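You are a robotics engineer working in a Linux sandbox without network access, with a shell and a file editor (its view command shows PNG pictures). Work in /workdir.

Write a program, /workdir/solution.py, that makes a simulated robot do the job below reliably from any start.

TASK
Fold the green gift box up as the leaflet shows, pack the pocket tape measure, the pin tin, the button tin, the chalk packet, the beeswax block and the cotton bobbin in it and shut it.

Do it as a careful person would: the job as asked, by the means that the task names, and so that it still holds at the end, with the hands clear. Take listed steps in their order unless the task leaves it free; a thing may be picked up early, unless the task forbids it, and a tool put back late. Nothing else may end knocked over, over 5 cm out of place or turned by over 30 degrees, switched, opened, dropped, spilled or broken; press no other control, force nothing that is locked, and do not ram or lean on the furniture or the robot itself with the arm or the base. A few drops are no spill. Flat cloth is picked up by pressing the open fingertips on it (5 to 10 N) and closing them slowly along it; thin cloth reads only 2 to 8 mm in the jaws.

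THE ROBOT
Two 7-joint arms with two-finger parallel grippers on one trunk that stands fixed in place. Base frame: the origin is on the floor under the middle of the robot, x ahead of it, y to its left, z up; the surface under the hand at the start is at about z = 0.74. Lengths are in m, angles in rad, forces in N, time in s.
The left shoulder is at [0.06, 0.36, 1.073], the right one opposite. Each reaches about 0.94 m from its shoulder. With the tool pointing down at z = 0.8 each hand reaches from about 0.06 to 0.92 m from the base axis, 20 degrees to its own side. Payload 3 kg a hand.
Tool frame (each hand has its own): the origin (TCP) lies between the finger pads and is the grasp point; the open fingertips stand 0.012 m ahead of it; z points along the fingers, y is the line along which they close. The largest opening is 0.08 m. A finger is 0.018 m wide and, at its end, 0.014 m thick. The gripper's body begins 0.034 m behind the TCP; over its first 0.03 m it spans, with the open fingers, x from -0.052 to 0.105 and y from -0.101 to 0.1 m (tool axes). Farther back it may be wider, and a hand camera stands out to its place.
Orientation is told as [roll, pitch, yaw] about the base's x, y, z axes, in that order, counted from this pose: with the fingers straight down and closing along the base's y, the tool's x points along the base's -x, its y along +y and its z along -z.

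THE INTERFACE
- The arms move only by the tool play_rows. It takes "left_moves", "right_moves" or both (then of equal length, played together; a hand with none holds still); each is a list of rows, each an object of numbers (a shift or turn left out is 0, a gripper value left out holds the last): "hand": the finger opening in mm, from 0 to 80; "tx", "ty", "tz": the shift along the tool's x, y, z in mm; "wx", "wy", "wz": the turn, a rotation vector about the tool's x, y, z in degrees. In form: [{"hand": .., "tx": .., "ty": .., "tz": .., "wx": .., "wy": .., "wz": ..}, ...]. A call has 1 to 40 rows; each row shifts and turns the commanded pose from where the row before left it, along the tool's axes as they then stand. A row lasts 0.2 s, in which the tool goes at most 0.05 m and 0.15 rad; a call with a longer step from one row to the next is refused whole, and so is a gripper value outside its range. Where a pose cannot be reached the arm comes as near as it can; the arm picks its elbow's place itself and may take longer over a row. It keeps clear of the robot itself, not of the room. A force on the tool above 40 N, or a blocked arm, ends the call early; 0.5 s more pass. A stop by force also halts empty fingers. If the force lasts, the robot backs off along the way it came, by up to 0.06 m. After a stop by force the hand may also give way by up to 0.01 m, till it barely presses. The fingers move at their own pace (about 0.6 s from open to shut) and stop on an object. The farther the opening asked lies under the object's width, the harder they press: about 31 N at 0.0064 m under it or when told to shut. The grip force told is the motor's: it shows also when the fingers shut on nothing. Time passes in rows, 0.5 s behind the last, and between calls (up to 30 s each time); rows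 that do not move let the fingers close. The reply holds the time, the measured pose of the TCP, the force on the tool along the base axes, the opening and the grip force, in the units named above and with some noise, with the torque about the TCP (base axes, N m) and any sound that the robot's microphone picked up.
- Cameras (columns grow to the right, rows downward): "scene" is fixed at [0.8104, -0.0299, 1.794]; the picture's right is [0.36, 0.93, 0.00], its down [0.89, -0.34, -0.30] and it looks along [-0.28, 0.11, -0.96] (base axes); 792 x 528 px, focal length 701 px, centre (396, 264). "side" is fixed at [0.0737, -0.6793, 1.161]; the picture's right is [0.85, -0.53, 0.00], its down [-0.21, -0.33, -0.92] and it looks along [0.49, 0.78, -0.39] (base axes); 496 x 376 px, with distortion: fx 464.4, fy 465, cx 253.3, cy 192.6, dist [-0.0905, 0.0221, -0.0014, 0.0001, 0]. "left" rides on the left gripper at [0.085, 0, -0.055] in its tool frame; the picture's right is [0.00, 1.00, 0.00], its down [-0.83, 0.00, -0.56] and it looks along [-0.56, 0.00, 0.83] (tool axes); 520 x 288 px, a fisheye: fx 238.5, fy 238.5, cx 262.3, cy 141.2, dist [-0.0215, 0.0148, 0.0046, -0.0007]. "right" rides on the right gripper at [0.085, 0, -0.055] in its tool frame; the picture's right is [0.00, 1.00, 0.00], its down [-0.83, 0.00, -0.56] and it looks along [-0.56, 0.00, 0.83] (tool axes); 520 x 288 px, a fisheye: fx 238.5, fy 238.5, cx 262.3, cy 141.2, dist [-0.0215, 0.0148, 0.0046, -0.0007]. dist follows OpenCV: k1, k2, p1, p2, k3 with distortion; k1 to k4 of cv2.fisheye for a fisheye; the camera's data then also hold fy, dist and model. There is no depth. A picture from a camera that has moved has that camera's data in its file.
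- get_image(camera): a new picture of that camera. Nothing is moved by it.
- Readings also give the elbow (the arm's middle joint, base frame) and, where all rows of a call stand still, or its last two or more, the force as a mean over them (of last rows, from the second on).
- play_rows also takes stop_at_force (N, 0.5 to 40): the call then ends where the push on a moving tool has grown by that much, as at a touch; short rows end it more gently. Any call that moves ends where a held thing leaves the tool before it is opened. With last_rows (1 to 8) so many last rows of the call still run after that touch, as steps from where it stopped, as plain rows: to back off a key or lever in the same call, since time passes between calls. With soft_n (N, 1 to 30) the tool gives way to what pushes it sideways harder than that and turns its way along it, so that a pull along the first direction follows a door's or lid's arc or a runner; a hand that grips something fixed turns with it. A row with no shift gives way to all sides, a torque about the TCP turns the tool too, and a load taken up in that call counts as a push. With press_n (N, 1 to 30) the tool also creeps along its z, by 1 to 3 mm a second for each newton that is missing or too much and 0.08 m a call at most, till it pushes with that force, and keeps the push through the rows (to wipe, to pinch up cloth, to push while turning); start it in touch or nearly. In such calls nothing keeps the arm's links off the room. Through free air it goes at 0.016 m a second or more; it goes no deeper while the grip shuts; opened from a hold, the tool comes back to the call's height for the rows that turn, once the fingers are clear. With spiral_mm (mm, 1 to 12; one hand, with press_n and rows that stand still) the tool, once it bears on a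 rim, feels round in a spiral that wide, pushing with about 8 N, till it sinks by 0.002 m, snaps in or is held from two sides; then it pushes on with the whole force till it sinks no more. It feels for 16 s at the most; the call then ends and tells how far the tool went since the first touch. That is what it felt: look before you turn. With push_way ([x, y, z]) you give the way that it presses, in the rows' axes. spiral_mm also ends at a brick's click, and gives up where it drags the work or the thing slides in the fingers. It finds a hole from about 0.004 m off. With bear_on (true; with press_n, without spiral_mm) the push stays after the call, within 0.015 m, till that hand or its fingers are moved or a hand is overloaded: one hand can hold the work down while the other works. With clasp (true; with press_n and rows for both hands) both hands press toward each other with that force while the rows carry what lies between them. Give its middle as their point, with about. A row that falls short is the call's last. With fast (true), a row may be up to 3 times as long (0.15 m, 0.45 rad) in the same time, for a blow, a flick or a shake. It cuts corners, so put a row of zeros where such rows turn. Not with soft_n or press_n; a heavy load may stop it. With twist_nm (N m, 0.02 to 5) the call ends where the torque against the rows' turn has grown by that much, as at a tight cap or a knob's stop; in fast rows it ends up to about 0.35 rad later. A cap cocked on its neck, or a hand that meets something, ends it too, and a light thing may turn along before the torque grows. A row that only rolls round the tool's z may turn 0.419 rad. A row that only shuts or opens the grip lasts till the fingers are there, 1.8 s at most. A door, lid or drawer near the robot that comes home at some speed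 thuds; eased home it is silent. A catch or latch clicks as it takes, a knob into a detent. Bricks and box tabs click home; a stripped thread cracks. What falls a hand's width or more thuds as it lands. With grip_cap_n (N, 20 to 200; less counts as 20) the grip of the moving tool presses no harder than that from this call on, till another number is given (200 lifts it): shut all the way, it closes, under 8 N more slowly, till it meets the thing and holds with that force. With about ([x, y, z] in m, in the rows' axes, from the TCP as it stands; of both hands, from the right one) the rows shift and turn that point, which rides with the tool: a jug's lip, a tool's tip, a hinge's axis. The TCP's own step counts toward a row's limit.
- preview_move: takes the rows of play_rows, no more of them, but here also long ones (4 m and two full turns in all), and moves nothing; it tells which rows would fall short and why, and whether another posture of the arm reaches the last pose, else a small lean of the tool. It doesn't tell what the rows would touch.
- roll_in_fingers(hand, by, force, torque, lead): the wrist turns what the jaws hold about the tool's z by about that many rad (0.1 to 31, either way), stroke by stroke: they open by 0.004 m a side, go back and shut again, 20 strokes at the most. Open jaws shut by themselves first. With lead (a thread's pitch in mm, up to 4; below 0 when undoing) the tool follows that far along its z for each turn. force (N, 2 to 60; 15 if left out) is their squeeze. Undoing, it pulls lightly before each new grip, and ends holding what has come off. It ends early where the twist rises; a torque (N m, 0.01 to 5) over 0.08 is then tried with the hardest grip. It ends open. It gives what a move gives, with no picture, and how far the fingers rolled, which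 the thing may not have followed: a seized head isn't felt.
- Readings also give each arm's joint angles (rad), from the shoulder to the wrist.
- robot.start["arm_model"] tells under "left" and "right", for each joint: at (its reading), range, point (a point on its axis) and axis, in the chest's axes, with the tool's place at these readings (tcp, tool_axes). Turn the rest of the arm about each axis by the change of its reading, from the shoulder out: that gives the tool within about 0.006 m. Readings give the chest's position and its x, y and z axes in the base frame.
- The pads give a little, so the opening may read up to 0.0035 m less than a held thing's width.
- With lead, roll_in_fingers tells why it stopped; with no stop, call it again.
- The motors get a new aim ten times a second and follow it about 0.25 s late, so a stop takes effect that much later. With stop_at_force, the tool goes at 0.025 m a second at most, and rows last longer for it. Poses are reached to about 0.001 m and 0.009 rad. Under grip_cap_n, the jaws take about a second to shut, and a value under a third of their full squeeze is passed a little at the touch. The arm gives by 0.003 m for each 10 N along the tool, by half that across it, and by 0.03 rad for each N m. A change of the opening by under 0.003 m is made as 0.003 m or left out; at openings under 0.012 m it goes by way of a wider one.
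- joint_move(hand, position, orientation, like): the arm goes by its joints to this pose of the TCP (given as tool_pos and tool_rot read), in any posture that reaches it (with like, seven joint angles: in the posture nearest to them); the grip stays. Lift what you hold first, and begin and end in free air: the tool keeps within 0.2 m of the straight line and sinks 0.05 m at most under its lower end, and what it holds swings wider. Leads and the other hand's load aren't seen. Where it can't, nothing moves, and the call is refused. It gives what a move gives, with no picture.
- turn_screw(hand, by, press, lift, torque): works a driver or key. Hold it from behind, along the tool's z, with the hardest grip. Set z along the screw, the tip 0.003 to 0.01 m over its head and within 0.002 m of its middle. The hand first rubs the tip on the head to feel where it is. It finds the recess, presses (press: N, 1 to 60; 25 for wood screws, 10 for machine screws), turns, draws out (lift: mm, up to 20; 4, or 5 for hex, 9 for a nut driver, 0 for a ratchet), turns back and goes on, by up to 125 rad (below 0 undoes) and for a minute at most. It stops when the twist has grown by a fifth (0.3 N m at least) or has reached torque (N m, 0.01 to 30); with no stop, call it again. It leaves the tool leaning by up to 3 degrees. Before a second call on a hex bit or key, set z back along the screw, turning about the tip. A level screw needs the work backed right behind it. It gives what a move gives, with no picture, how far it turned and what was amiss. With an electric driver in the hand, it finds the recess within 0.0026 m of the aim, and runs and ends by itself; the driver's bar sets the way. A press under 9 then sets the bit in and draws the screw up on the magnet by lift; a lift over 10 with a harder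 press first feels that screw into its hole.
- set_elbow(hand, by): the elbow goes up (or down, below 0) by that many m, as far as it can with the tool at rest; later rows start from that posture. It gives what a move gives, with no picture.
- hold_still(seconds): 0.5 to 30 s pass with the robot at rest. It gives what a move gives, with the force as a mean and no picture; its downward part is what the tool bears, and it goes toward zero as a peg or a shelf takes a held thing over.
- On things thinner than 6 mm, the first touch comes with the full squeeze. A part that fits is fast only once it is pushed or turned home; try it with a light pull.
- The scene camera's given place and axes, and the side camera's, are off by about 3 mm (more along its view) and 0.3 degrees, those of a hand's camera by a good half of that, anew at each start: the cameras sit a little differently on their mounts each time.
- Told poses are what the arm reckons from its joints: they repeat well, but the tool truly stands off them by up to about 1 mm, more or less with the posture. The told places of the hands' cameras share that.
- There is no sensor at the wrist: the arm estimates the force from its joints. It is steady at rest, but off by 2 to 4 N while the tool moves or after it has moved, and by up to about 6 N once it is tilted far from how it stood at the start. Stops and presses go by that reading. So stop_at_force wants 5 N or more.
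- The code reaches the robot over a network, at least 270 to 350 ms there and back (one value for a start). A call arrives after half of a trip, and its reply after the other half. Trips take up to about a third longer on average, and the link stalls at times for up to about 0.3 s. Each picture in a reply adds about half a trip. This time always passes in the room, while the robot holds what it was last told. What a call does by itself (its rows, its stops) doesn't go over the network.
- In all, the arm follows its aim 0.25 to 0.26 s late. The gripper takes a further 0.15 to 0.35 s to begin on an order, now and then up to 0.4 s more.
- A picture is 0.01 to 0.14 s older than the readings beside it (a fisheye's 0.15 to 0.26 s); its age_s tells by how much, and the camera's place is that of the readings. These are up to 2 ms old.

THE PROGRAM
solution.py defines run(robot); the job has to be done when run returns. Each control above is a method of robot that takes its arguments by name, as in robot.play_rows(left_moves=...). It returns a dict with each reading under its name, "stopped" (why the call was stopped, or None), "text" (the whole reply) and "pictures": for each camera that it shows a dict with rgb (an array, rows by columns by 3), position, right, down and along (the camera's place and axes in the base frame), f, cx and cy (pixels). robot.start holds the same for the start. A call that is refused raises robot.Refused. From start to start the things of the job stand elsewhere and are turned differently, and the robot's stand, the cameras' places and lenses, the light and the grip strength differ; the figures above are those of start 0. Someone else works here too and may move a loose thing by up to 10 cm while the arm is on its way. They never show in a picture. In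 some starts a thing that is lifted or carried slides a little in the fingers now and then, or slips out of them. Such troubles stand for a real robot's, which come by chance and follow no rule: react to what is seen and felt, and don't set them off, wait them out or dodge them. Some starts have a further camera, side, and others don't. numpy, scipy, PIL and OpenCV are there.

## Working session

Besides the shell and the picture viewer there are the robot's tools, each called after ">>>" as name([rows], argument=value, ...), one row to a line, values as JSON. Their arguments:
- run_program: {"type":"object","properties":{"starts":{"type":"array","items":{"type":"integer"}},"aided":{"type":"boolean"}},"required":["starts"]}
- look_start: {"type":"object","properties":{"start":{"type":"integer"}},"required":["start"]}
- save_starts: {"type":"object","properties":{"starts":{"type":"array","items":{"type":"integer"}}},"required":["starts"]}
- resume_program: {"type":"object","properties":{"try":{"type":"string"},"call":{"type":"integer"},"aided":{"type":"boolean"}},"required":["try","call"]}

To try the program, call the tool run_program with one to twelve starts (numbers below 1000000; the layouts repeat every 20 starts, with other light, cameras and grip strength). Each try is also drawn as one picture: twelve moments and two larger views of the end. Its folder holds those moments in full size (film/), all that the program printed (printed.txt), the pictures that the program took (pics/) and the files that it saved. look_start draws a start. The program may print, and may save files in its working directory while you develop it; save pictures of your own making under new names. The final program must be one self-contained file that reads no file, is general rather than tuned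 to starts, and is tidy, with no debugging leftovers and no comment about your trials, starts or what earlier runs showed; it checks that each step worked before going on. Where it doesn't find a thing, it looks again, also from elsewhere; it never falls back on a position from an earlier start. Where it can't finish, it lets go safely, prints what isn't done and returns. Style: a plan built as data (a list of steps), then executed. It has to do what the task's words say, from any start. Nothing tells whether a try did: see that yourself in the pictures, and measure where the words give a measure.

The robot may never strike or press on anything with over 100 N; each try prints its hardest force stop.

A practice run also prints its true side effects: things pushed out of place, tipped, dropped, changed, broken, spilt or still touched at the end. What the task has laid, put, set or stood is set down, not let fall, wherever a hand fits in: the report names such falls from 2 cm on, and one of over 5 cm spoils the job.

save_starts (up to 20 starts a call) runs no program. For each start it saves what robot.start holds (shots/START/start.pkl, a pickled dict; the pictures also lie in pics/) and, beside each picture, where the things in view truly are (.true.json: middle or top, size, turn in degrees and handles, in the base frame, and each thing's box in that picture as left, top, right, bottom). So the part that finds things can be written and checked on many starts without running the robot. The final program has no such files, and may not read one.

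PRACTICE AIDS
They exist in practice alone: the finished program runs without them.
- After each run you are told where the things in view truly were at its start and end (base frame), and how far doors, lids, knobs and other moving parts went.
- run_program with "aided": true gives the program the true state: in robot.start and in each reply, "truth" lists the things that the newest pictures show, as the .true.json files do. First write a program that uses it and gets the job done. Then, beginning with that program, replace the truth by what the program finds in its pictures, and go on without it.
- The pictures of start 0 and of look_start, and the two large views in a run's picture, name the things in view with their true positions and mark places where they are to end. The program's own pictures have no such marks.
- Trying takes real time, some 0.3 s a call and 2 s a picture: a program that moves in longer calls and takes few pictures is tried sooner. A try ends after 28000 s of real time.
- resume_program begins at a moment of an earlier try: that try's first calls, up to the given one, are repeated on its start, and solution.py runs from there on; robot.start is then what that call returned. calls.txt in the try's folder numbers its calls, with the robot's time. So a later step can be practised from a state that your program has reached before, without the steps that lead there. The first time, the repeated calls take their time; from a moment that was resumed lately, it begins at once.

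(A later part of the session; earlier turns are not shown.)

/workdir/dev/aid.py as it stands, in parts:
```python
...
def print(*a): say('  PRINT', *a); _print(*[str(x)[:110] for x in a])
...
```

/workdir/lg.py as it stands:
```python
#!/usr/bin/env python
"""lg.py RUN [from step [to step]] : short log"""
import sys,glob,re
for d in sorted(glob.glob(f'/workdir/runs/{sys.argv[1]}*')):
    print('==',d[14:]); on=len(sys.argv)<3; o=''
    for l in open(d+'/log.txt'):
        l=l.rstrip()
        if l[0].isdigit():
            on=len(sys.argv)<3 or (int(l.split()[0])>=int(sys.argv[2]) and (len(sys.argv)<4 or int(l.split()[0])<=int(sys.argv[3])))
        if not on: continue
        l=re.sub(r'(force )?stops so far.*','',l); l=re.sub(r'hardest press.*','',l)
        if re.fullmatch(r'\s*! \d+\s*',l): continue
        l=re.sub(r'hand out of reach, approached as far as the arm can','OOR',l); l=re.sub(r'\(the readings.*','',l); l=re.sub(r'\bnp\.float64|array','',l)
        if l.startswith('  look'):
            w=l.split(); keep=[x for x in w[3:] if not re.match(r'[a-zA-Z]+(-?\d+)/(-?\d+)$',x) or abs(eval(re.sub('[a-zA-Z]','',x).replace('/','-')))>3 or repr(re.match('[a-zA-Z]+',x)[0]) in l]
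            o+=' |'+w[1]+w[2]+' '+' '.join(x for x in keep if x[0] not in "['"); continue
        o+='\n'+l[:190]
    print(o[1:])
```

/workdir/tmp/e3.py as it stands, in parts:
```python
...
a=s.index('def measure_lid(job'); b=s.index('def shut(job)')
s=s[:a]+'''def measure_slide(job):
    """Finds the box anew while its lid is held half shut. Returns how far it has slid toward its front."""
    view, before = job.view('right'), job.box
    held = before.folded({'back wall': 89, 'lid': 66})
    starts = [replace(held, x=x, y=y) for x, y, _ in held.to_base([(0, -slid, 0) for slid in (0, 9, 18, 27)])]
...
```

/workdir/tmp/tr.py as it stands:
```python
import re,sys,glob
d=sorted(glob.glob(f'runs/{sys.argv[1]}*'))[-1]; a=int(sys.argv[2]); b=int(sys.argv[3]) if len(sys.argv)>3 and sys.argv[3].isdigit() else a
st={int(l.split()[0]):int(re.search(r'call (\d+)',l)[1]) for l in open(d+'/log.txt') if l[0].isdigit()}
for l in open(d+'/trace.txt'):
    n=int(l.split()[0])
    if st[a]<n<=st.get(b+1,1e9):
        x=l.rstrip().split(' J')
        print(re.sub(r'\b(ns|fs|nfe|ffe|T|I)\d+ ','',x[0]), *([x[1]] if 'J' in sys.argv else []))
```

```bash
cd /workdir && ./lg.py 087_start248 0 13; python tmp/tr.py 087_start248 11 12 J | cut -c1-210
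```

```text
== 087_start248
0 find the blank and the things call 0 t0 None
1 slide the blank within reach call 20 t39 389,112,7
2 start the far side call 22 t44 389,112,7 |25l d-1.2,0.3,0.2 |30r d-1.3,-1.9,0.2 |38r d-0.5,-1.4,0.3 fs31/30
3 start the near side call 38 t80 388,112,6
  ! 41 stopped in row 11 (right hand): the force on the tool passed its limit at 40 N
  PRINT start the near side: stopped in row 11 (right hand): the force on the tool passed its limit at 40 N  |51l d-1.1,-0.2,-0.1 |56r d-0.4,-1.3,-0.2 |64r d-1.1,-1.4,0.6 ns26/27
4 stand the near side up call 64 t141 402,119,10 |69l d-0.6,-0.5,0.3 |74r d0.1,-2.3,0.4 ns27/27 |81r d-0.0,-1.8,0.5 ns81/82
5 stand the far side up call 81 t180 402,119,9 |88r d-0.8,-1.9,0.5
6 turn the far front ear in call 88 t204 402,119,9 |94r d-0.2,-1.8,0.4 ffe82/80
7 turn the near front ear in call 94 t226 402,119,9 |100r d-0.7,-2.4,0.5 nfe84/81
8 fold the front wall over the ears call 100 t249 402,120,9 |102r d-0.5,-2.5,0.5
  ! 122  heard: click, click
9 slide the lid within reach call 123 t310 402,120,9
10 turn the far back ear in call 125 t314 402,120,9 |128r d-1.3,-1.2,-0.4 I98/94 |134l d-1.7,-0.5,-0.4 I98/94 |140l d-1.7,-1.0,-0.5 fbe78/82 I98/94
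11 turn the near back ear in call 140 t353 404,120,8 |147l d-2.0,-0.1,0.5 I98/94 |153r d-0.0,-0.3,0.4 fbe78/82 |159r d-0.8,-2.1,0.4 nbe81/83 fbe78/82
12 crease the near wing call 159 t401 405,119,8 |166l d-1.6,-0.8,0.4 I98/94 |172r d-0.7,-2.1,0.4
  ! 174  right OOR: row 1 (row 1: the arm would meet the robot's body; short by 0.022 m and 0.0 rad)
  PRINT crease the near wing: the right hand falls short of its pose |185l d-1.6,-0.9,0.4 I98/94 |191r d-1.3,-2.2,0.4
  ! 193  right OOR: row 1 (row 1: the arm would meet the robot's body; short by 0.023 m and 0.0 rad)
  PRINT crease the near wing: the right hand falls short of its pose |204l d-1.0,-0.8,0.3 I98/94 |210r d-0.7,-1.9,0.4 nbe79/83
  ! 212  right OOR: row 1 (row 1: the arm would meet the robot's body; short by 0.022 m and 0.0 rad)
  PRINT crease the near wing: the right hand falls short of its pose |223l d-1.1,-0.7,0.3 I98/94 |229r d-0.3,-2.0,0.4 nbe79/83
  ! 231  right OOR: row 1 (row 1: the arm would meet the robot's body; short by 0.022 m and 0.0 rad)
  PRINT crease the near wing: the right hand falls short of its pose
  PRINT Not done from 12 crease the near wing
141 t355 406,120 fbe82 F89 L[-6,168,191]F-0,0,0w0e0 R[-2,-79,81]F2,-0,-1w80e1 0.73,-0.52,-0.59,2.92,-0.43,0.71,-0.86/0.40,0.43,0.45,2.32,1.13,0.27,-2.03
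142 t357 406,120 F89 L[-6,168,191]F-0,0,0w0e0 R[-1,-79,171]F2,-1,-1w80e1 0.73,-0.52,-0.59,2.92,-0.43,0.71,-0.86/0.42,0.17,0.40,2.39,0.94,0.43,-1.77
143 t360 406,120 fbe82 F89 L[104,390,279]F0,0,0w0e1 R[-1,-79,171]F1,-1,-1w80e0 0.63,-0.56,-0.98,2.52,-0.54,1.03,-1.54/0.42,0.17,0.40,2.39,0.94,0.43,-1.77
144 t361 406,120 fbe82 F89 L[104,389,280]F0,1,-0w0e1 R[-2,-79,171]F1,1,1w80e1 0.87,-0.83,-1.16,2.49,-0.81,1.21,-1.34/0.42,0.17,0.40,2.39,0.94,0.43,-1.77
145 t364 406,120 F89 L[104,389,280]F-0,1,1w0e0 R[0,-201,201]F1,-1,-1w0e1 0.87,-0.82,-1.16,2.49,-0.80,1.20,-1.34/0.36,-0.03,0.28,2.48,0.02,0.69,-1.09
146 t366 406,120 F89 L[14,278,200]F1,1,0w0e0 R[0,-201,201]F1,-0,-1w0e0 0.77,-0.82,-1.04,2.88,-0.87,0.97,-0.92/0.36,-0.03,0.28,2.48,0.02,0.69,-1.09
148 t369 406,120 F89 L[14,278,200]F0,0,1w0e0 R[1,-200,201]F-0,-1,-2w0e0 1.07,-1.41,-1.29,2.83,-1.25,1.50,-0.67/0.36,-0.03,0.28,2.48,0.02,0.69,-1.09
149 t373 406,120 fbe82 L[13,275,19]F1,1,1w80e1 R[1,-201,201]F2,1,-1w0e0 0.45,0.32,-0.52,2.74,1.44,0.54,-2.87/0.36,-0.03,0.28,2.48,0.02,0.69,-1.09
150 t375 406,120 fbe82 L[14,275,17]F-4,-0,25w80e7 R[1,-201,201]F2,1,-1w0e1 0.44,0.34,-0.51,2.73,1.45,0.55,-2.88/0.36,-0.03,0.28,2.48,0.02,0.69,-1.09
151 t376 406,120 fbe82 L[14,275,17]F-4,-1,29w80e8 R[0,-200,201]F2,1,-1w0e1 0.44,0.34,-0.51,2.73,1.45,0.55,-2.88/0.36,-0.03,0.28,2.48,0.02,0.69,-1.09
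152 t379 406,120 fbe82 L[14,275,17]F-4,-1,30w80e8 R[-1,90,190]F1,-0,0w0e1 0.44,0.34,-0.51,2.73,1.45,0.55,-2.88/0.70,0.51,0.39,1.77,-0.24,0.90,-0.53
154 t384 406,120 fbe82 L[12,275,17]F-3,-1,29w80e8 R[-125,129,34]F1,-1,-0w0e1 0.44,0.34,-0.51,2.73,1.45,0.54,-2.88/1.32,0.67,-0.07,1.96,-0.35,0.44,1.43
155 t389 406,121 nbe143 fbe82 L[12,275,17]F-3,-1,29w80e8 R[-54,62,28]F1,1,1w0e1 0.44,0.34,-0.51,2.73,1.45,0.54,-2.88/0.89,0.68,0.18,1.95,-0.10,0.56,0.97
156 t394 406,121 nbe144 fbe82 L[12,275,17]F-3,-1,30w80e8 R[-54,62,28]F1,1,1w0e1 0.44,0.34,-0.51,2.73,1.45,0.54,-2.88/0.89,0.68,0.18,1.95,-0.10,0.56,0.97
157 t396 406,121 nbe83 fbe82 L[12,275,17]F-3,-1,30w80e8 R[-62,124,91]F0,-1,-1w0e1 0.44,0.34,-0.51,2.73,1.45,0.54,-2.88/1.10,0.62,0.06,1.86,-0.22,0.62,1.18
158 t401 406,121 nbe83 fbe82 L[12,275,17]F-3,-1,30w80e8 R[0,90,190]F-0,1,-1w0e0 0.44,0.34,-0.51,2.73,1.45,0.54,-2.88/0.71,0.52,0.37,1.75,-0.23,0.92,-0.54
160 t404 406,121 nbe83 fbe82 L[12,275,29]F2,-0,0w80e1 R[1,91,190]F-0,1,-1w0e1 0.45,0.28,-0.52,2.76,1.39,0.53,-2.83/0.71,0.52,0.37,1.75,-0.23,0.92,-0.54
161 t405 406,121 nbe83 fbe82 L[12,275,119]F1,1,-0w80e0 R[2,91,189]F1,1,-1w0e1 0.39,-0.19,-0.60,2.93,0.62,0.47,-2.20/0.71,0.52,0.37,1.75,-0.23,0.92,-0.54
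162 t408 406,121 nbe83 fbe82 L[102,390,280]F0,0,2w80e1 R[1,91,189]F1,1,-2w0e1 -0.01,-0.34,-0.37,2.55,-0.16,0.92,-1.83/0.71,0.52,0.37,1.75,-0.23,0.92,-0.54
163 t410 406,121 nbe83 fbe82 L[103,390,280]F-0,0,1w80e1 R[1,91,189]F0,-1,0w0e1 0.87,-0.83,-1.16,2.49,-0.81,1.20,-1.34/0.71,0.52,0.37,1.75,-0.23,0.92,-0.54
164 t413 406,121 F89 L[103,390,280]F0,0,1w80e0 R[0,-200,199]F0,0,-1w0e1 0.87,-0.83,-1.16,2.49,-0.80,1.20,-1.34/0.34,-0.03,0.30,2.48,0.02,0.69,-1.09
165 t416 406,121 F89 L[14,278,200]F1,1,1w0e1 R[0,-199,200]F2,-0,-0w0e1 0.79,-0.82,-1.05,2.88,-0.88,0.98,-0.91/0.34,-0.03,0.30,2.48,0.02,0.69,-1.09
167 t418 406,121 F89 L[15,277,199]F1,1,-0w0e1 R[1,-200,199]F1,0,-1w0e1 1.08,-1.40,-1.29,2.82,-1.25,1.50,-0.65/0.34,-0.03,0.30,2.48,0.02,0.69,-1.09
168 t423 406,121 nbe83 fbe82 L[14,274,19]F1,1,2w80e0 R[1,-200,199]F0,-0,-1w0e1 0.45,0.33,-0.53,2.73,1.45,0.55,-2.88/0.34,-0.03,0.30,2.48,0.02,0.69,-1.09
169 t424 406,121 nbe83 fbe82 L[14,274,17]F-3,-0,22w80e6 R[1,-200,199]F-0,1,-2w0e1 0.45,0.34,-0.52,2.73,1.45,0.55,-2.88/0.34,-0.03,0.30,2.48,0.02,0.69,-1.09
170 t425 406,121 nbe83 fbe82 L[14,274,17]F-4,-1,30w80e8 R[1,-201,200]F-0,1,-2w0e1 0.45,0.34,-0.52,2.73,1.45,0.55,-2.88/0.34,-0.03,0.30,2.48,0.02,0.69,-1.09
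171 t428 406,121 nbe83 fbe82 L[14,274,17]F-3,-1,30w80e8 R[0,91,191]F2,-2,-1w0e1 0.45,0.34,-0.52,2.73,1.45,0.55,-2.88/0.72,0.52,0.37,1.76,-0.22,0.91,-0.54
173 t432 406,121 nbe83 fbe82 L[13,275,17]F-3,-1,29w80e8 R[-152,202,87]F2,-1,-0w0e1 0.45,0.34,-0.52,2.73,1.45,0.55,-2.89/1.01,0.75,0.35,1.68,-0.34,0.78,-0.20
174 t433 406,121 nbe83 fbe82 L[13,275,17]F-3,-1,29w80e8 R[-151,202,74]F2,-1,-1w0e57 0.45,0.34,-0.52,2.73,1.45,0.55,-2.88/1.02,0.77,0.35,1.67,-0.35,0.76,-0.19
175 t435 406,121 nbe83 fbe82 L[13,275,17]F-3,-1,30w80e8 R[-151,202,87]F2,1,-1w0e0 0.45,0.34,-0.52,2.73,1.45,0.55,-2.88/1.01,0.75,0.35,1.68,-0.34,0.78,-0.20
176 t438 406,121 nbe83 fbe82 L[13,275,17]F-3,-1,29w80e8 R[-166,103,200]F0,-0,1w0e1 0.45,0.34,-0.52,2.73,1.45,0.55,-2.88/0.83,0.29,0.46,2.08,-0.18,0.81,-0.32
177 t439 406,121 nbe83 fbe82 L[13,275,29]F1,1,0w80e0 R[-166,105,199]F1,-1,-0w0e2 0.46,0.28,-0.54,2.75,1.39,0.53,-2.83/0.83,0.29,0.46,2.08,-0.18,0.81,-0.32
178 t442 406,121 nbe83 L[28,375,200]F0,0,1w80e1 R[-165,105,200]F1,-1,-0w0e2 0.07,-0.38,-0.65,2.78,0.17,0.83,-2.07/0.83,0.29,0.46,2.08,-0.18,0.81,-0.32
179 t444 406,121 nbe83 fbe82 L[103,390,280]F1,0,0w80e0 R[-165,104,199]F1,1,-2w0e2 0.02,-0.34,-0.40,2.55,-0.17,0.92,-1.82/0.83,0.29,0.46,2.08,-0.18,0.81,-0.32
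180 t447 406,121 nbe83 fbe82 L[103,391,280]F0,0,1w80e1 R[-165,104,200]F1,0,-1w0e2 0.87,-0.83,-1.16,2.49,-0.81,1.20,-1.34/0.83,0.29,0.46,2.08,-0.18,0.81,-0.32
181 t451 406,121 F89 L[103,390,280]F-0,1,-0w80e1 R[-10,-370,280]F1,2,0w0e1 0.87,-0.83,-1.16,2.49,-0.81,1.20,-1.34/0.38,-0.37,-0.10,2.60,-0.05,0.91,-1.26
182 t454 406,121 F89 L[103,390,280]F0,1,-0w80e1 R[-10,-371,280]F2,1,0w0e1 0.87,-0.83,-1.16,2.49,-0.81,1.20,-1.34/1.00,-0.48,-0.71,2.59,-0.38,0.96,-1.00
183 t456 406,121 F89 L[103,390,280]F0,0,1w80e1 R[1,-199,201]F1,0,-1w0e1 0.87,-0.83,-1.15,2.49,-0.81,1.20,-1.34/1.27,-0.04,-0.63,2.48,-0.04,0.69,-1.05
184 t458 406,121 F89 L[13,277,200]F1,0,0w0e2 R[1,-200,201]F1,-0,0w0e0 0.79,-0.82,-1.04,2.88,-0.86,0.97,-0.92/1.27,-0.04,-0.63,2.48,-0.03,0.69,-1.05
186 t461 406,121 F89 L[15,276,200]F1,0,-0w0e2 R[2,-201,201]F2,0,-0w0e0 1.08,-1.41,-1.29,2.82,-1.25,1.50,-0.65/1.27,-0.04,-0.63,2.48,-0.03,0.69,-1.05
187 t466 406,121 nbe83 fbe82 L[14,273,20]F1,0,2w80e1 R[2,-201,201]F0,0,1w0e0 0.46,0.32,-0.53,2.74,1.44,0.55,-2.87/1.27,-0.04,-0.63,2.48,-0.03,0.69,-1.05
188 t467 406,121 nbe83 fbe82 L[14,274,17]F0,-3,21w80e6 R[1,-201,201]F1,0,1w0e0 0.45,0.34,-0.52,2.73,1.45,0.55,-2.88/1.27,-0.04,-0.63,2.48,-0.03,0.69,-1.05
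189 t468 406,121 nbe83 fbe82 L[14,274,17]F-1,-4,29w80e8 R[1,-201,201]F1,0,1w0e1 0.45,0.34,-0.52,2.73,1.45,0.55,-2.88/1.27,-0.04,-0.63,2.48,-0.03,0.69,-1.05
190 t471 406,121 nbe83 fbe82 L[14,274,17]F-2,-4,29w80e8 R[-0,89,192]F1,1,0w0e2 0.45,0.34,-0.52,2.73,1.45,0.55,-2.88/1.43,0.52,-0.43,1.77,0.27,0.91,-0.84
192 t476 406,121 nbe83 fbe82 L[14,275,17]F-1,-5,29w80e8 R[-150,203,87]F0,-1,-0w0e1 0.45,0.34,-0.52,2.73,1.45,0.55,-2.88/1.20,0.72,0.13,1.68,-0.12,0.75,-0.32
193 t477 406,121 nbe83 fbe82 L[14,275,17]F-0,-4,28w80e8 R[-150,203,76]F2,1,-1w0e59 0.45,0.34,-0.52,2.73,1.45,0.55,-2.88/1.20,0.74,0.13,1.68,-0.13,0.73,-0.32
194 t478 406,121 nbe83 fbe82 L[14,275,17]F-1,-4,29w80e8 R[-150,203,88]F2,1,-1w0e1 0.45,0.34,-0.52,2.73,1.45,0.55,-2.88/1.20,0.71,0.14,1.69,-0.12,0.75,-0.32
195 t481 406,121 nbe83 fbe82 L[14,275,17]F-1,-5,29w80e8 R[-164,105,200]F1,1,-0w0e1 0.45,0.34,-0.52,2.73,1.45,0.55,-2.88/0.89,0.29,0.41,2.08,-0.15,0.80,-0.33
196 t483 405,121 nbe83 fbe82 L[13,276,29]F1,-0,1w80e1 R[-164,105,200]F2,-1,-1w0e1 0.46,0.28,-0.54,2.76,1.39,0.53,-2.83/0.89,0.29,0.41,2.08,-0.15,0.80,-0.33
197 t486 405,121 nbe83 L[27,374,201]F1,-0,2w80e1 R[-164,105,200]F1,0,-1w0e1 0.07,-0.39,-0.65,2.78,0.18,0.83,-2.07/0.89,0.29,0.41,2.08,-0.15,0.80,-0.33
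198 t488 405,121 nbe83 fbe82 L[103,390,282]F1,-0,0w80e2 R[-164,105,200]F1,-1,0w0e1 0.02,-0.35,-0.40,2.55,-0.17,0.92,-1.82/0.89,0.29,0.41,2.08,-0.15,0.80,-0.33
199 t490 405,121 nbe83 fbe82 L[103,390,280]F0,-0,1w80e1 R[-164,105,200]F1,1,-0w0e1 0.87,-0.83,-1.16,2.49,-0.81,1.20,-1.34/0.89,0.29,0.41,2.08,-0.15,0.80,-0.33
200 t495 405,121 F89 L[103,391,280]F0,-0,0w80e0 R[-9,-371,280]F1,-1,1w0e1 0.87,-0.83,-1.16,2.49,-0.81,1.20,-1.34/0.39,-0.37,-0.11,2.60,-0.05,0.91,-1.25
201 t497 405,121 F89 L[103,391,280]F0,0,0w80e0 R[-8,-370,280]F1,-0,1w0e1 0.87,-0.83,-1.16,2.49,-0.81,1.20,-1.34/1.00,-0.48,-0.71,2.59,-0.37,0.96,-1.00
202 t500 405,121 F89 L[103,391,280]F-0,0,0w80e0 R[-1,-201,200]F0,-0,-0w0e2 0.87,-0.83,-1.16,2.49,-0.81,1.20,-1.34/1.26,-0.04,-0.62,2.49,-0.04,0.69,-1.04
203 t502 405,121 F89 L[14,278,200]F1,1,1w0e0 R[-1,-201,200]F2,1,-0w0e0 0.78,-0.81,-1.04,2.88,-0.87,0.97,-0.92/1.26,-0.04,-0.62,2.49,-0.04,0.69,-1.04
205 t505 405,121 F89 L[15,276,200]F0,1,1w0e0 R[-0,-203,200]F1,1,-3w0e0 1.08,-1.40,-1.29,2.82,-1.25,1.49,-0.65/1.26,-0.04,-0.62,2.49,-0.04,0.69,-1.04
206 t509 405,121 nbe83 fbe82 L[14,274,20]F1,0,2w80e1 R[-0,-203,200]F1,-0,-1w0e0 0.45,0.32,-0.53,2.74,1.44,0.55,-2.88/1.26,-0.04,-0.62,2.49,-0.04,0.69,-1.04
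207 t511 405,121 nbe83 fbe82 L[14,274,17]F-2,-1,22w80e6 R[-1,-203,200]F1,0,-1w0e1 0.45,0.34,-0.52,2.73,1.45,0.56,-2.89/1.26,-0.04,-0.62,2.49,-0.04,0.69,-1.04
208 t512 405,121 nbe83 fbe82 L[14,274,17]F-3,-2,27w80e8 R[-1,-203,200]F2,0,-1w0e1 0.45,0.34,-0.52,2.73,1.45,0.56,-2.89/1.26,-0.04,-0.62,2.49,-0.04,0.69,-1.04
209 t515 405,121 nbe83 fbe82 L[14,274,17]F-3,-2,27w80e8 R[-2,89,190]F2,-0,-1w0e3 0.45,0.34,-0.52,2.73,1.45,0.56,-2.89/1.41,0.52,-0.41,1.76,0.25,0.91,-0.82
211 t520 405,121 nbe83 fbe82 L[13,275,17]F-2,-2,27w80e8 R[-151,202,87]F2,0,0w0e0 0.45,0.34,-0.52,2.73,1.45,0.56,-2.89/1.21,0.72,0.13,1.68,-0.12,0.76,-0.33
212 t520 405,121 nbe83 fbe82 L[13,275,17]F-2,-2,26w80e8 R[-150,202,75]F2,-0,1w0e58 0.45,0.34,-0.52,2.73,1.45,0.56,-2.89/1.21,0.74,0.13,1.67,-0.13,0.74,-0.32
213 t522 405,121 nbe83 fbe82 L[13,275,17]F-2,-2,26w80e8 R[-151,202,87]F1,0,-1w0e1 0.45,0.34,-0.52,2.73,1.45,0.56,-2.89/1.20,0.72,0.13,1.68,-0.13,0.76,-0.32
214 t525 405,121 nbe83 fbe82 L[13,275,17]F-2,-2,26w80e8 R[-165,104,200]F2,1,-0w0e0 0.45,0.34,-0.52,2.73,1.45,0.56,-2.89/0.85,0.29,0.44,2.07,-0.17,0.81,-0.33
215 t527 405,121 nbe83 fbe82 L[13,275,29]F1,-1,2w80e1 R[-164,104,200]F2,1,-0w0e1 0.46,0.28,-0.54,2.76,1.38,0.54,-2.83/0.85,0.29,0.44,2.07,-0.17,0.81,-0.33
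216 t530 405,121 nbe83 L[28,375,201]F0,-0,2w80e1 R[-164,104,200]F2,1,-1w0e1 0.08,-0.38,-0.65,2.78,0.18,0.83,-2.08/0.85,0.29,0.44,2.07,-0.17,0.81,-0.33
217 t532 405,121 nbe83 fbe82 L[104,390,281]F0,1,-0w80e1 R[-164,104,199]F0,0,-2w0e1 0.02,-0.34,-0.41,2.55,-0.16,0.92,-1.84/0.85,0.29,0.44,2.07,-0.17,0.81,-0.33
218 t534 405,121 nbe83 fbe82 L[104,390,280]F1,1,0w80e1 R[-164,104,199]F1,1,-0w0e1 0.87,-0.83,-1.16,2.49,-0.81,1.20,-1.34/0.85,0.29,0.44,2.07,-0.17,0.81,-0.33
219 t539 405,121 F89 L[104,390,280]F0,1,1w80e0 R[-8,-371,279]F1,-1,-1w0e2 0.87,-0.83,-1.16,2.49,-0.81,1.20,-1.34/0.36,-0.36,-0.08,2.60,-0.04,0.90,-1.27
220 t542 405,121 F89 L[104,390,280]F1,1,2w80e0 R[-8,-371,280]F1,0,1w0e2 0.87,-0.83,-1.16,2.49,-0.81,1.20,-1.34/1.00,-0.48,-0.71,2.58,-0.38,0.96,-1.00
221 t544 405,121 F89 L[103,390,280]F0,1,1w80e0 R[-1,-200,200]F1,-0,1w0e1 0.87,-0.83,-1.16,2.49,-0.81,1.20,-1.34/1.27,-0.04,-0.63,2.49,-0.04,0.69,-1.04
222 t546 405,121 F89 L[13,278,200]F1,0,0w0e1 R[-1,-200,200]F-1,-1,0w0e0 0.79,-0.82,-1.04,2.88,-0.87,0.98,-0.92/1.27,-0.04,-0.63,2.49,-0.04,0.69,-1.04
224 t549 405,121 F89 L[13,277,200]F0,-0,1w0e0 R[-0,-201,200]F1,0,-2w0e0 1.07,-1.41,-1.29,2.82,-1.25,1.50,-0.66/1.27,-0.04,-0.63,2.49,-0.04,0.69,-1.04
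225 t554 405,121 nbe83 fbe82 L[15,274,20]F1,-0,2w80e1 R[-0,-201,200]F1,1,-0w0e0 0.46,0.33,-0.53,2.73,1.45,0.55,-2.88/1.27,-0.04,-0.63,2.49,-0.04,0.69,-1.04
226 t555 405,121 nbe83 fbe82 L[14,274,17]F-1,-1,23w80e7 R[-1,-201,200]F1,1,-0w0e1 0.45,0.34,-0.52,2.73,1.46,0.56,-2.89/1.27,-0.04,-0.63,2.49,-0.04,0.69,-1.04
227 t556 405,121 nbe83 fbe82 L[14,274,17]F-2,-2,30w80e8 R[-1,-201,200]F1,1,-1w0e1 0.45,0.34,-0.52,2.73,1.46,0.56,-2.89/1.27,-0.04,-0.63,2.49,-0.04,0.69,-1.04
228 t560 405,121 nbe83 fbe82 L[14,274,17]F-2,-2,31w80e8 R[0,90,190]F1,1,0w0e0 0.45,0.34,-0.52,2.73,1.46,0.56,-2.89/1.43,0.53,-0.44,1.76,0.27,0.91,-0.84
230 t564 405,121 nbe83 fbe82 L[14,275,17]F-2,-2,30w80e8 R[-151,202,88]F2,0,-0w0e1 0.45,0.34,-0.52,2.73,1.46,0.56,-2.89/1.21,0.71,0.12,1.69,-0.12,0.75,-0.32
231 t566 405,121 nbe83 fbe82 L[14,275,17]F-2,-2,30w80e8 R[-150,203,76]F-0,-1,-0w0e59 0.45,0.34,-0.52,2.73,1.46,0.56,-2.89/1.21,0.74,0.12,1.68,-0.12,0.73,-0.32
232 t567 405,121 nbe83 fbe82 L[14,275,17]F-2,-2,31w80e8 R[-151,202,88]F1,2,-1w0e1 0.45,0.34,-0.52,2.73,1.45,0.56,-2.89/1.21,0.71,0.13,1.69,-0.12,0.75,-0.32
233 t570 405,121 nbe83 fbe82 L[14,275,17]F-2,-2,31w80e8 R[-165,103,200]F3,1,-1w0e2 0.45,0.34,-0.52,2.73,1.45,0.56,-2.89/0.85,0.29,0.44,2.08,-0.16,0.80,-0.33
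234 t571 405,121 nbe83 fbe82 L[14,275,30]F1,1,1w80e1 R[-164,104,199]F4,-1,-1w0e1 0.46,0.28,-0.54,2.75,1.40,0.53,-2.84/0.86,0.29,0.43,2.08,-0.16,0.80,-0.33
235 t574 405,121 nbe83 L[28,375,201]F0,1,1w80e2 R[-164,103,199]F2,0,-2w0e1 0.07,-0.39,-0.65,2.78,0.18,0.83,-2.08/0.86,0.29,0.43,2.08,-0.17,0.80,-0.33
236 t576 405,121 nbe83 fbe82 L[103,390,281]F1,-0,2w80e1 R[-164,103,199]F1,-0,-2w0e2 0.02,-0.35,-0.40,2.55,-0.16,0.92,-1.83/0.86,0.29,0.44,2.08,-0.16,0.80,-0.33
237 t578 405,121 nbe83 fbe82 L[103,390,280]F0,0,1w80e2 R[-164,103,199]F-0,2,-1w0e2 0.87,-0.83,-1.16,2.49,-0.81,1.20,-1.34/0.86,0.29,0.43,2.08,-0.17,0.80,-0.33
238 t583 405,121 F89 L[103,390,280]F0,0,1w80e0 R[-8,-373,278]F1,-0,1w0e3 0.87,-0.83,-1.16,2.49,-0.81,1.20,-1.34/0.36,-0.36,-0.09,2.60,-0.04,0.91,-1.28
239 t586 405,121 F89 L[103,390,280]F0,-0,2w80e0 R[-9,-372,280]F0,-1,-1w0e3 0.87,-0.83,-1.16,2.49,-0.81,1.20,-1.34/1.01,-0.48,-0.72,2.58,-0.39,0.97,-0.99
```

```bash
cd /workdir && cat > tmp/bite.py <<'E'
import re,glob,os,sys
import numpy as np
for step in (2,3,8,14):
  print('step',step)
  for d in sorted(glob.glob('runs/08[67]_*')):
    st={int(l.split()[0]):(int(re.search(r'call (\d+)',l)[1]),l.split()[-1]) for l in open(d+'/log.txt') if l[0].isdigit()}
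    if step not in st: continue
    tr=[l for l in open(d+'/trace.txt') if st[step][0]<int(l.split()[0])<=st.get(step+1,(1e9,))[0]]
    h='L' if step==14 else 'R'; o=''
    P=[]
    for l in tr:
        m=re.search(h+r'\[(\S+)\]F(\S+?)w(\d+)e(\d+)',l); P.append((np.array(eval(m[1])),m[2],m[4],l))
    for i in range(1,len(P)-1):
        if 15<=P[i-1][0][2]<=18 and P[i][0][2]<15 and abs(P[i][0][:2]).max()>140:
            key={2:'fs',3:'ns',8:'F',14:'fl'}[step]; a=re.search(r' '+key+r'(\d+)',P[i+1][3])
            o+=f' | {P[i][0][0 if step<4 else 1]},z{P[i][0][2]} F{P[i][1]} e{P[i][2]} ->{a[1] if a else 0}'
    print(d[-3:],st[step][1],o)
E
python tmp/bite.py; ./lg.py 087_start246 0 16 | cut -c1-250 | grep -v '  !'
```

```text
step 2
240 457,229,4  | 153,z12 F8,2,-1 e4 ->56
241 469,233,-1  | 153,z14 F6,1,-0 e4 ->56
245 517,88,-7  | 153,z14 F11,1,-2 e5 ->57
246 417,79,4  | 154,z14 F11,-1,-0 e5 ->57
248 389,112,7  | 153,z14 F13,-1,-1 e5 ->58
249 495,222,-3  | 154,z13 F12,-1,0 e5 ->57
252 495,125,4  | 153,z13 F12,1,-1 e5 ->56
253 513,239,-12  | 154,z14 F11,-1,1 e5 ->57
254 429,166,2  | 153,z14 F11,-0,-2 e5 ->57
256 414,282,-7  | 153,z13 F10,0,-1 e4 ->57
257 465,269,-9  | 153,z14 F11,-0,-0 e5 ->57
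259 464,168,8  | 153,z14 F11,1,-0 e4 ->57
step 3
240 456,229,3  | -154,z12 F-10,-1,2 e5 ->55
241 467,234,-2  | -153,z12 F-9,-4,1 e4 ->54
245 524,123,-8  | -153,z12 F-9,-2,-1 e4 ->56
246 414,79,3  | -150,z12 F-6,-1,-1 e1 ->0 | -156,z13 F-0,1,1 e8 ->0 | -151,z13 F-8,1,-1 e3 ->54
248 388,112,6  | -155,z13 F-2,-1,-1 e6 ->0 | -153,z13 F-9,-1,2 e4 ->53
249 494,221,-4  | -151,z11 F-5,-3,1 e3 ->5 | -151,z12 F-7,-1,1 e3 ->56
252 493,126,3  | -151,z13 F-10,-2,2 e3 ->52
253 513,238,-12  | -152,z12 F-4,-3,1 e3 ->51
254 428,167,1  | -157,z12 F-21,-1,4 e9 ->0 | -153,z12 F-8,-1,1 e4 ->54
256 414,280,-8  | -153,z12 F-6,-1,-2 e5 ->55
257 464,269,-9  | -152,z12 F-8,-3,-1 e4 ->54
259 463,167,7  | -152,z12 F-9,-1,0 e3 ->54
step 8
240 459,229,4  | -198,z12 F-1,-7,2 e2 ->72
241 471,233,-1  | -198,z12 F-2,-10,0 e3 ->71
245 527,123,-7  | -197,z13 F1,-7,0 e2 ->71
246 429,85,7  | -201,z12 F2,0,-2 e6 ->0 | -199,z13 F2,-7,-1 e4 ->72
248 402,120,9  | -197,z13 F1,-5,1 e1 ->72
249 498,221,-2  | -199,z13 F-1,-11,3 e4 ->73
252 497,126,4  | -200,z13 F-0,-11,2 e4 ->73
253 516,238,-11  | -198,z12 F2,-7,2 e3 ->72
254 433,167,3  | -199,z12 F-0,-10,2 e3 ->72
256 417,281,-7  | -198,z12 F-2,-7,-2 e3 ->71
257 467,270,-8  | -198,z12 F1,-7,1 e3 ->71
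259 466,168,8  | -199,z12 F-1,-8,1 e3 ->73
step 14
240 453,164,4  | 340,z13 F-1,13,-2 e5 ->55
241 507,140,0  | 340,z13 F-0,16,2 e5 ->58
245 533,103,-4  | 341,z13 F3,15,0 e6 ->56
246 439,89,6  | 342,z13 F-1,0,1 e7 ->0 | 343,z13 F-0,2,-1 e8 ->0 | 343,z13 F-1,1,-2 e9 ->0 | 340,z13 F-2,13,2 e5 ->53
249 494,137,-2  | 340,z13 F1,11,-1 e5 ->56
252 510,128,3  | 339,z12 F1,13,-0 e4 ->55
253 534,143,8  | 340,z12 F-0,13,0 e5 ->56
254 441,170,3  | 339,z13 F5,11,-1 e4 ->53
256 437,154,4  | 339,z13 F2,12,1 e4 ->53
257 440,155,-2  | 340,z13 F-1,11,2 e5 ->55
259 474,170,7  | 339,z13 F-1,11,-2 e4 ->55
== 087_start246
0 find the blank and the things call 0 t0 None
1 slide the blank within reach call 18 t35 464,37,12 |23l d-0.1,-0.5,0.0 |31l d-1.0,-0.6,0.2 |34l d-1.1,-0.8,0.3 |43l d-0.1,-0.6,-0.1
2 start the far side call 43 t95 417,79,4 |48l d-0.2,-0.5,-0.2 |53r d-1.4,-0.8,-0.4 |61r d-1.8,-1.3,-0.2 fs35/29
3 start the near side call 61 t137 414,79,3 |69r d-1.7,-0.4,-0.3
  PRINT start the near side: stopped in row 9 (right hand): the force on the tool passed its limit at 40 N  |83l d-0.1,-0.2,-0.6 |88r d-1.3,-0.7,-0.8 |96r d-1.9,-0.2,-0.2 ns28/28
4 stand the near side up call 96 t224 430,86,7 |101l d-1.0,-0.4,-0.2 |107r d-2.4,-0.6,-0.3 ns27/28 |114r d-2.0,-0.5,-0.3 ns80/81
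5 stand the far side up call 114 t266 429,85,7 |121r d-2.0,-0.9,-0.3
6 turn the far front ear in call 121 t289 429,85,7 |127r d-1.8,-1.0,-0.4 ffe82/80
7 turn the near front ear in call 127 t311 429,85,7 |133r d-2.1,-1.9,-0.3 nfe84/82
8 fold the front wall over the ears call 133 t334 429,85,7 |135r d-2.1,-1.7,-0.3
  PRINT fold the front wall over the ears: stopped in row 9 (right hand): the force on the tool passed its limit at 40 N  |148l d-0.7,0.3,-0.1 |153r d-1.8,-1.5,-0.3
9 slide the lid within reach call 173 t429 429,85,7
10 turn the far back ear in call 175 t432 429,85,7 |178r d-2.4,-0.3,-0.6 |184l d-1.0,-0.7,-0.3 |190l d-1.5,-0.8,-0.3 fbe78/82
11 turn the near back ear in call 190 t471 437,87,5 |197l d-0.8,-0.2,-0.3 |203r d-3.9,-1.3,-0.6 fbe77/82 |209r d-3.9,-1.4,-0.6 nbe81/84 fbe77/82
12 crease the near wing call 209 t517 434,86,4 |218r d-3.4,-2.1,-0.4 nbe80/84 fbe76/82 nw14/12 |225r d-3.6,-1.6,-0.4 nbe79/84 fbe76/82 nw14/12 |234r d-3.3,-1.6,-0.4 nbe79/84 fbe76/82 nw99/99
13 crease the far wing call 234 t605 436,86,5 |241r d-2.4,-1.8,-0.4 nbe79/84 fbe76/82 |248l d-1.1,-0.1,-0.2 nbe79/84 fbe76/82 |257l d-1.0,-0.5,-0.3 nbe79/84 fbe76/82 fw93/93
14 start the flap call 257 t660 439,89,6
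  PRINT start the flap: stopped in row 10 (left hand): the force on the tool passed its limit at 40 N  |271r d-3.0,0.5,-0.6 nbe80/84 fbe78/82 nw104/99 |278l d-1.7,-0.3,-0.3 nbe80/84 fbe78/82 nw104/99
  PRINT start the flap: stopped in row 11 (left hand): the force on the tool passed its limit at 40 N  |291r d-3.1,-0.5,-0.5 nw105/99 |298l d-1.9,-0.6,-0.3 nw106/99
  PRINT start the flap: stopped in row 9 (left hand): the force on the tool passed its limit at 40 N 
15 raise the back wall call 326 t818 446,53,6 |331r d-2.2,-0.2,-0.6 |336l d-1.2,-2.6,-0.2 |350l d-1.6,3.0,-0.7 T82/89 I98/90 |364l d-1.3,14.3,-0.5 T82/89 I98/90 |378l d-1.5,5.3,-0.5 T82/89 I98/90
  PRINT raise the back wall: the back wall does not rise |388r d-2.2,-0.2,-0.6 T82/89 I98/90 fl33/14 |393l d-1.2,-1.1,-0.4 T82/89 I98/90 |407l d-2.4,15.5,0.2 T82/94 I98/85 |421l d-1.6,5.3,0.2 T82/94 I98/85
  PRINT raise the back wall: stopped in row 4 (left hand): the force on the tool passed its limit at 40 N  |436r d-2.8,1.2,-0.2 T82/94 I98/85 fl30/14 |441l d-1.6,0.3,0.1 T82/94 I98/85 |455l d-2.1,3.9,-0.3 T82/94 I98/85 fl62/52
16 pack the pocket tape measure call 455 t1204 462,-66,6 |459r d-3.1,0.7,-0.7 T82/94 I98/85 fl62/52
  thing pocket tape measure [ 597. -257.] m0.18 (([ 600., -256.,  749.]), 0, -72) |475r d-2.2,0.4,-0.9 F86/90 T82/94 I98/85 fl62/52
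```

```bash
cd /workdir && cat tmp/g2.py | head -40; grep -E '^(229|230|231) ' runs/087_start245/trace.txt; cat runs/087_start245/printed.txt | head; ls runs/087_start245 runs/087_start245/film
```

```text
import sys,re,glob,numpy as np
sys.path.insert(0,'tmp'); sys.path.insert(0,'dev'); import sw,kin
hit=[];free=[]
for d in sorted(glob.glob(f'runs/{sys.argv[1]}_*')):
    stops={int(l.split()[1]) for l in open(d+'/log.txt') if '!' in l[:4] and 'stopped in' in l and ('right hand' in l[:50] or 'blocked' in l)}
    for n,qs,l in sw.rows(d):
        g=kin.gap(sw.ARM['left'].caps(np.array(qs[0])),sw.ARM['right'].caps(np.array(qs[1])))
        if g[0]<0.035: (hit if n in stops or n-1 in stops or n+1 in stops else free).append((round(g[0]*1000),g[1],g[2],d[-3:],n))
print('HIT',sorted(hit)[:40]); print('FREE',sorted(free)[:40])
229 t584 534,102 nfe90 ffe90 F90 T82 I97 fw91 fl93 L[0,295,13]F2,9,2w0e3 R[2,-76,68]F-1,-1,18w80e7 J2.05,-0.85,-2.24,2.25,-1.23,0.67,-0.91/-0.18,0.79,0.75,2.19,-0.36,0.10,-0.80
230 t589 532,87 ns89 nfe90 ffe90 F90 T83 I97 fl46 B46 L[-0,273,94]F-0,1,0w0e15 R[2,-75,68]F0,1,1w80e7 J1.59,-1.32,-1.91,2.22,-0.61,0.90,-1.56/-0.18,0.79,0.75,2.19,-0.36,0.11,-0.80
231 t590 532,86 fs89 nfe90 ffe90 F90 T83 I97 fl46 B50 L[-0,272,107]F2,2,-1w0e1 R[2,-76,68]F0,1,0w80e1 J1.58,-1.31,-1.88,2.23,-0.59,0.91,-1.55/-0.19,0.79,0.75,2.19,-0.36,0.11,-0.80
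raise the back wall: stopped in row 22 (right hand): the force on the tool passed its limit at 40 N (the readi
raise the back wall: the card is not where the fingers should bear on it
raise the back wall: the card is not where the fingers should bear on it
raise the back wall: the card is not where the fingers should bear on it
Not done from 15 raise the back wall
runs/087_start245:
calls.txt
film
film.png
log.txt
pics
printed.txt
solution.py
states.pkl
trace.txt
views.pkl

runs/087_start245/film:
00_0s.png
01_28s.png
02_57s.png
03_94s.png
04_125s.png
05_160s.png
06_207s.png
07_259s.png
08_330s.png
09_459s.png
10_575s.png
11_695s.png
```

```bash
cd /workdir && grep -E '^(64|65|66|67|68) ' runs/087_start254/trace.txt | cut -c1-220; grep -A1 -E '^  ! 66' runs/087_start254/log.txt | cut -c1-400;  grep -E '^(71|72|73) ' runs/087_start246/trace.txt| cut -c1-220; grep -E '^(137|138|259|260|280|281|300|301|321|322) ' runs/087_start246/trace.txt | sed -E 's/\b(ns|fs|nfe|ffe|T|I)[0-9]+ //g' | cut -c1-220; grep -E '^(40|41) ' runs/087_start248/trace.txt| cut -c1-220; sed -n '66p' runs/087_start254/calls.txt | cut -c1-600; python tmp/g2.py 087
```

```text
64 t150 428,167 fs30 L[1,54,17]F-4,-3,31w79e9 R[-161,-55,17]F-2,1,2w0e1 J2.46,-0.60,-2.47,2.71,-0.56,-0.04,-1.07/0.95,0.54,0.16,2.30,-0.26,0.32,-0.26
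65 t154 429,167 fs30 L[1,54,17]F-3,-2,30w79e9 R[-157,-56,12]F-21,-1,4w0e9 J2.46,-0.61,-2.47,2.70,-0.56,-0.04,-1.07/0.94,0.55,0.17,2.29,-0.25,0.32,-0.27
66 t156 432,168 fs30 L[2,54,18]F1,-0,-1w80e9 R[-151,-60,16]F2,0,2w0e44 J2.46,-0.60,-2.47,2.71,-0.56,-0.04,-1.07/0.80,0.56,0.25,2.41,-0.24,-0.01,-0.35
67 t157 432,168 fs30 L[1,55,29]F1,-1,-2w80e1 R[-152,-59,16]F1,2,2w0e1 J2.40,-0.58,-2.40,2.72,-0.56,-0.01,-1.07/0.80,0.56,0.25,2.41,-0.24,-0.01,-0.35
68 t160 432,168  L[4,155,199]F-0,-1,-2w80e2 R[-152,-59,16]F1,1,2w0e2 J1.10,-0.78,-1.29,2.79,-0.55,0.72,-1.19/0.80,0.56,0.25,2.41,-0.24,-0.01,-0.35
  ! 66 stopped in row 8 (left hand): the force on the tool passed its limit at 40 N 
  PRINT start the near side: stopped in row 8 (left hand): the force on the tool passed its limit at 40 N (the readings are from after the stop); the commanded pose is now the measured one
71 t166 419,80 fs29 L[2,54,18]F-2,-1,28w80e10 R[-161,-55,17]F2,-0,-0w0e1 J2.83,-0.59,-2.48,2.69,-0.12,-0.15,-1.15/-1.13,-0.59,2.41,2.49,1.15,0.42,-1.37
72 t168 422,81 fs29 L[2,54,18]F-4,2,9w80e10 R[-156,-55,13]F-0,1,1w10e8 J2.83,-0.58,-2.48,2.69,-0.12,-0.15,-1.15/-1.17,-0.61,2.44,2.48,1.15,0.42,-1.38
73 t171 429,86 fs29 L[2,54,18]F-2,-0,4w80e0 R[-156,-55,12]F0,0,-1w28e1 J2.83,-0.58,-2.48,2.69,-0.12,-0.15,-1.15/-1.17,-0.61,2.44,2.48,1.15,0.42,-1.38
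137 t343 431,87  L[2,148,18]F-2,2,25w79e8 R[0,-206,17]F2,1,-0w0e0 J2.61,-0.51,-2.39,2.78,0.34,-0.11,-1.65/0.68,0.45,-0.10,2.48,0.18,0.22,0.30
138 t346 431,87  L[2,148,18]F-0,0,-1w79e8 R[2,-201,12]F2,0,-2w0e6 J2.61,-0.50,-2.39,2.78,0.34,-0.11,-1.65/0.68,0.47,-0.09,2.46,0.19,0.22,0.31
259 t667 440,90 nbe84 fbe82 nw99 fw93 L[0,348,17]F-2,-1,-0w0e0 R[-1,154,16]F-6,-2,25w80e15 J2.13,-0.43,-2.61,2.69,-1.22,0.23,0.80/0.94,0.87,0.10,1.70,0.35,0.35,-0.99
260 t670 441,85 nbe84 fbe82 nw99 fw93 L[-0,342,13]F-1,0,1w10e7 R[-1,154,17]F0,2,-1w80e16 J1.97,-0.50,-2.46,2.67,-1.35,0.32,0.89/0.93,0.87,0.10,1.70,0.35,0.35,-0.99
280 t712 443,76 nbe84 fbe82 nw99 fw93 L[0,347,17]F0,1,-0w0e0 R[-0,157,16]F-4,-3,24w80e15 J1.92,-0.52,-2.39,2.67,-1.36,0.35,0.91/1.11,0.85,-0.09,1.71,0.67,0.40,-1.21
281 t715 443,74 nbe84 fbe82 nw99 fw93 L[0,343,13]F-0,2,-1w8e8 R[0,157,17]F1,2,1w80e15 J1.94,-0.53,-2.40,2.66,-1.39,0.36,0.94/1.11,0.85,-0.09,1.71,0.67,0.40,-1.20
300 t755 445,65 nbe84 fbe82 nw99 fw93 L[-1,348,17]F-1,-1,2w0e1 R[-0,158,16]F-7,-4,27w80e15 J1.88,-0.56,-2.33,2.67,-1.39,0.40,0.95/0.96,0.83,0.06,1.76,0.50,0.33,-1.13
301 t758 445,62 nbe84 fbe82 nw99 fw93 L[-1,343,13]F-1,1,-2w9e9 R[-0,158,17]F2,1,0w79e16 J1.90,-0.57,-2.33,2.66,-1.41,0.41,0.98/0.96,0.83,0.06,1.77,0.50,0.34,-1.12
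321 t802 447,53 nbe84 fbe82 nw99 fw93 L[-0,340,13]F-2,13,2w0e5 R[0,158,16]F-6,-4,25w80e13 J1.89,-0.61,-2.29,2.65,-1.46,0.46,1.05/1.09,0.82,-0.09,1.78,0.72,0.38,-1.28
322 t808 447,52 nbe84 fbe82 nw99 fw93 fl53 L[4,323,46]F-0,6,3w0e2 R[1,157,16]F-6,-6,26w80e13 J1.82,-0.65,-2.04,2.57,-0.88,0.84,0.68/1.09,0.82,-0.09,1.78,0.72,0.38,-1.28
40 t86 388,113 fs30 L[1,56,17]F-3,0,27w80e8 R[-161,-54,17]F1,0,-1w0e1 J2.75,-0.56,-2.49,2.82,-0.15,-0.25,-1.14/1.27,0.42,-0.07,2.56,0.19,0.17,-0.66
41 t89 391,116 fs30 L[1,57,18]F1,2,3w80e9 R[-155,-55,13]F-2,-1,-1w8e6 J2.75,-0.56,-2.48,2.82,-0.15,-0.25,-1.14/1.26,0.43,-0.07,2.54,0.19,0.17,-0.68
66 155.9 s play_rows
HIT []
FREE [(4, 'fore', 'w7', '248', 192), (4, 'fore', 'w7', '248', 213), (6, 'fore', 'w7', '248', 230), (7, 'fore', 'w7', '248', 173), (7, 'fore', 'w7', '248', 175), (7, 'fore', 'w7', '248', 194), (8, 'fore', 'w7', '248', 211), (8, 'fore', 'w7', '248', 232), (9, 'fore', 'w7', '248', 193), (10, 'fore', 'w7', '248', 212), (10, 'fore', 'w7', '248', 231), (12, 'fore', 'w7', '248', 174), (22, 'hand', 'fing', '259', 116), (24, 'hand', 'fing', '241', 164), (24, 'hand', 'fing', '241', 165), (24, 'hand', 'hand', '241', 188), (24, 'hand', 'hand', '245', 174), (24, 'hand', 'w6', '246', 560), (25, 'hand', 'hand', '254', 187), (25, 'hand', 'hand', '254', 195), (25, 'hand', 'hand', '254', 196), (25, 'hand', 'hand', '254', 197), (25, 'hand', 'hand', '259', 142), (26, 'hand', 'fing', '249', 162), (26, 'hand', 'fing', '257', 147), (26, 'hand', 'hand', '245', 175), (26, 'hand', 'hand', '246', 228), (26, 'hand', 'hand', '254', 186), (26, 'hand', 'hand', '259', 143), (27, 'hand', 'hand', '253', 210), (27, 'hand', 'hand', '254', 189), (27, 'hand', 'hand', '254', 190), (27, 'hand', 'hand', '257', 172), (27, 'hand', 'hand', '257', 173), (27, 'hand', 'hand',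 '257', 174), (27, 'hand', 'hand', '259', 145), (27, 'hand', 'hand', '259', 146), (28, 'hand', 'fing', '246', 187), (28, 'hand', 'fing', '249', 163), (28, 'hand', 'fing', '252', 132)]
```

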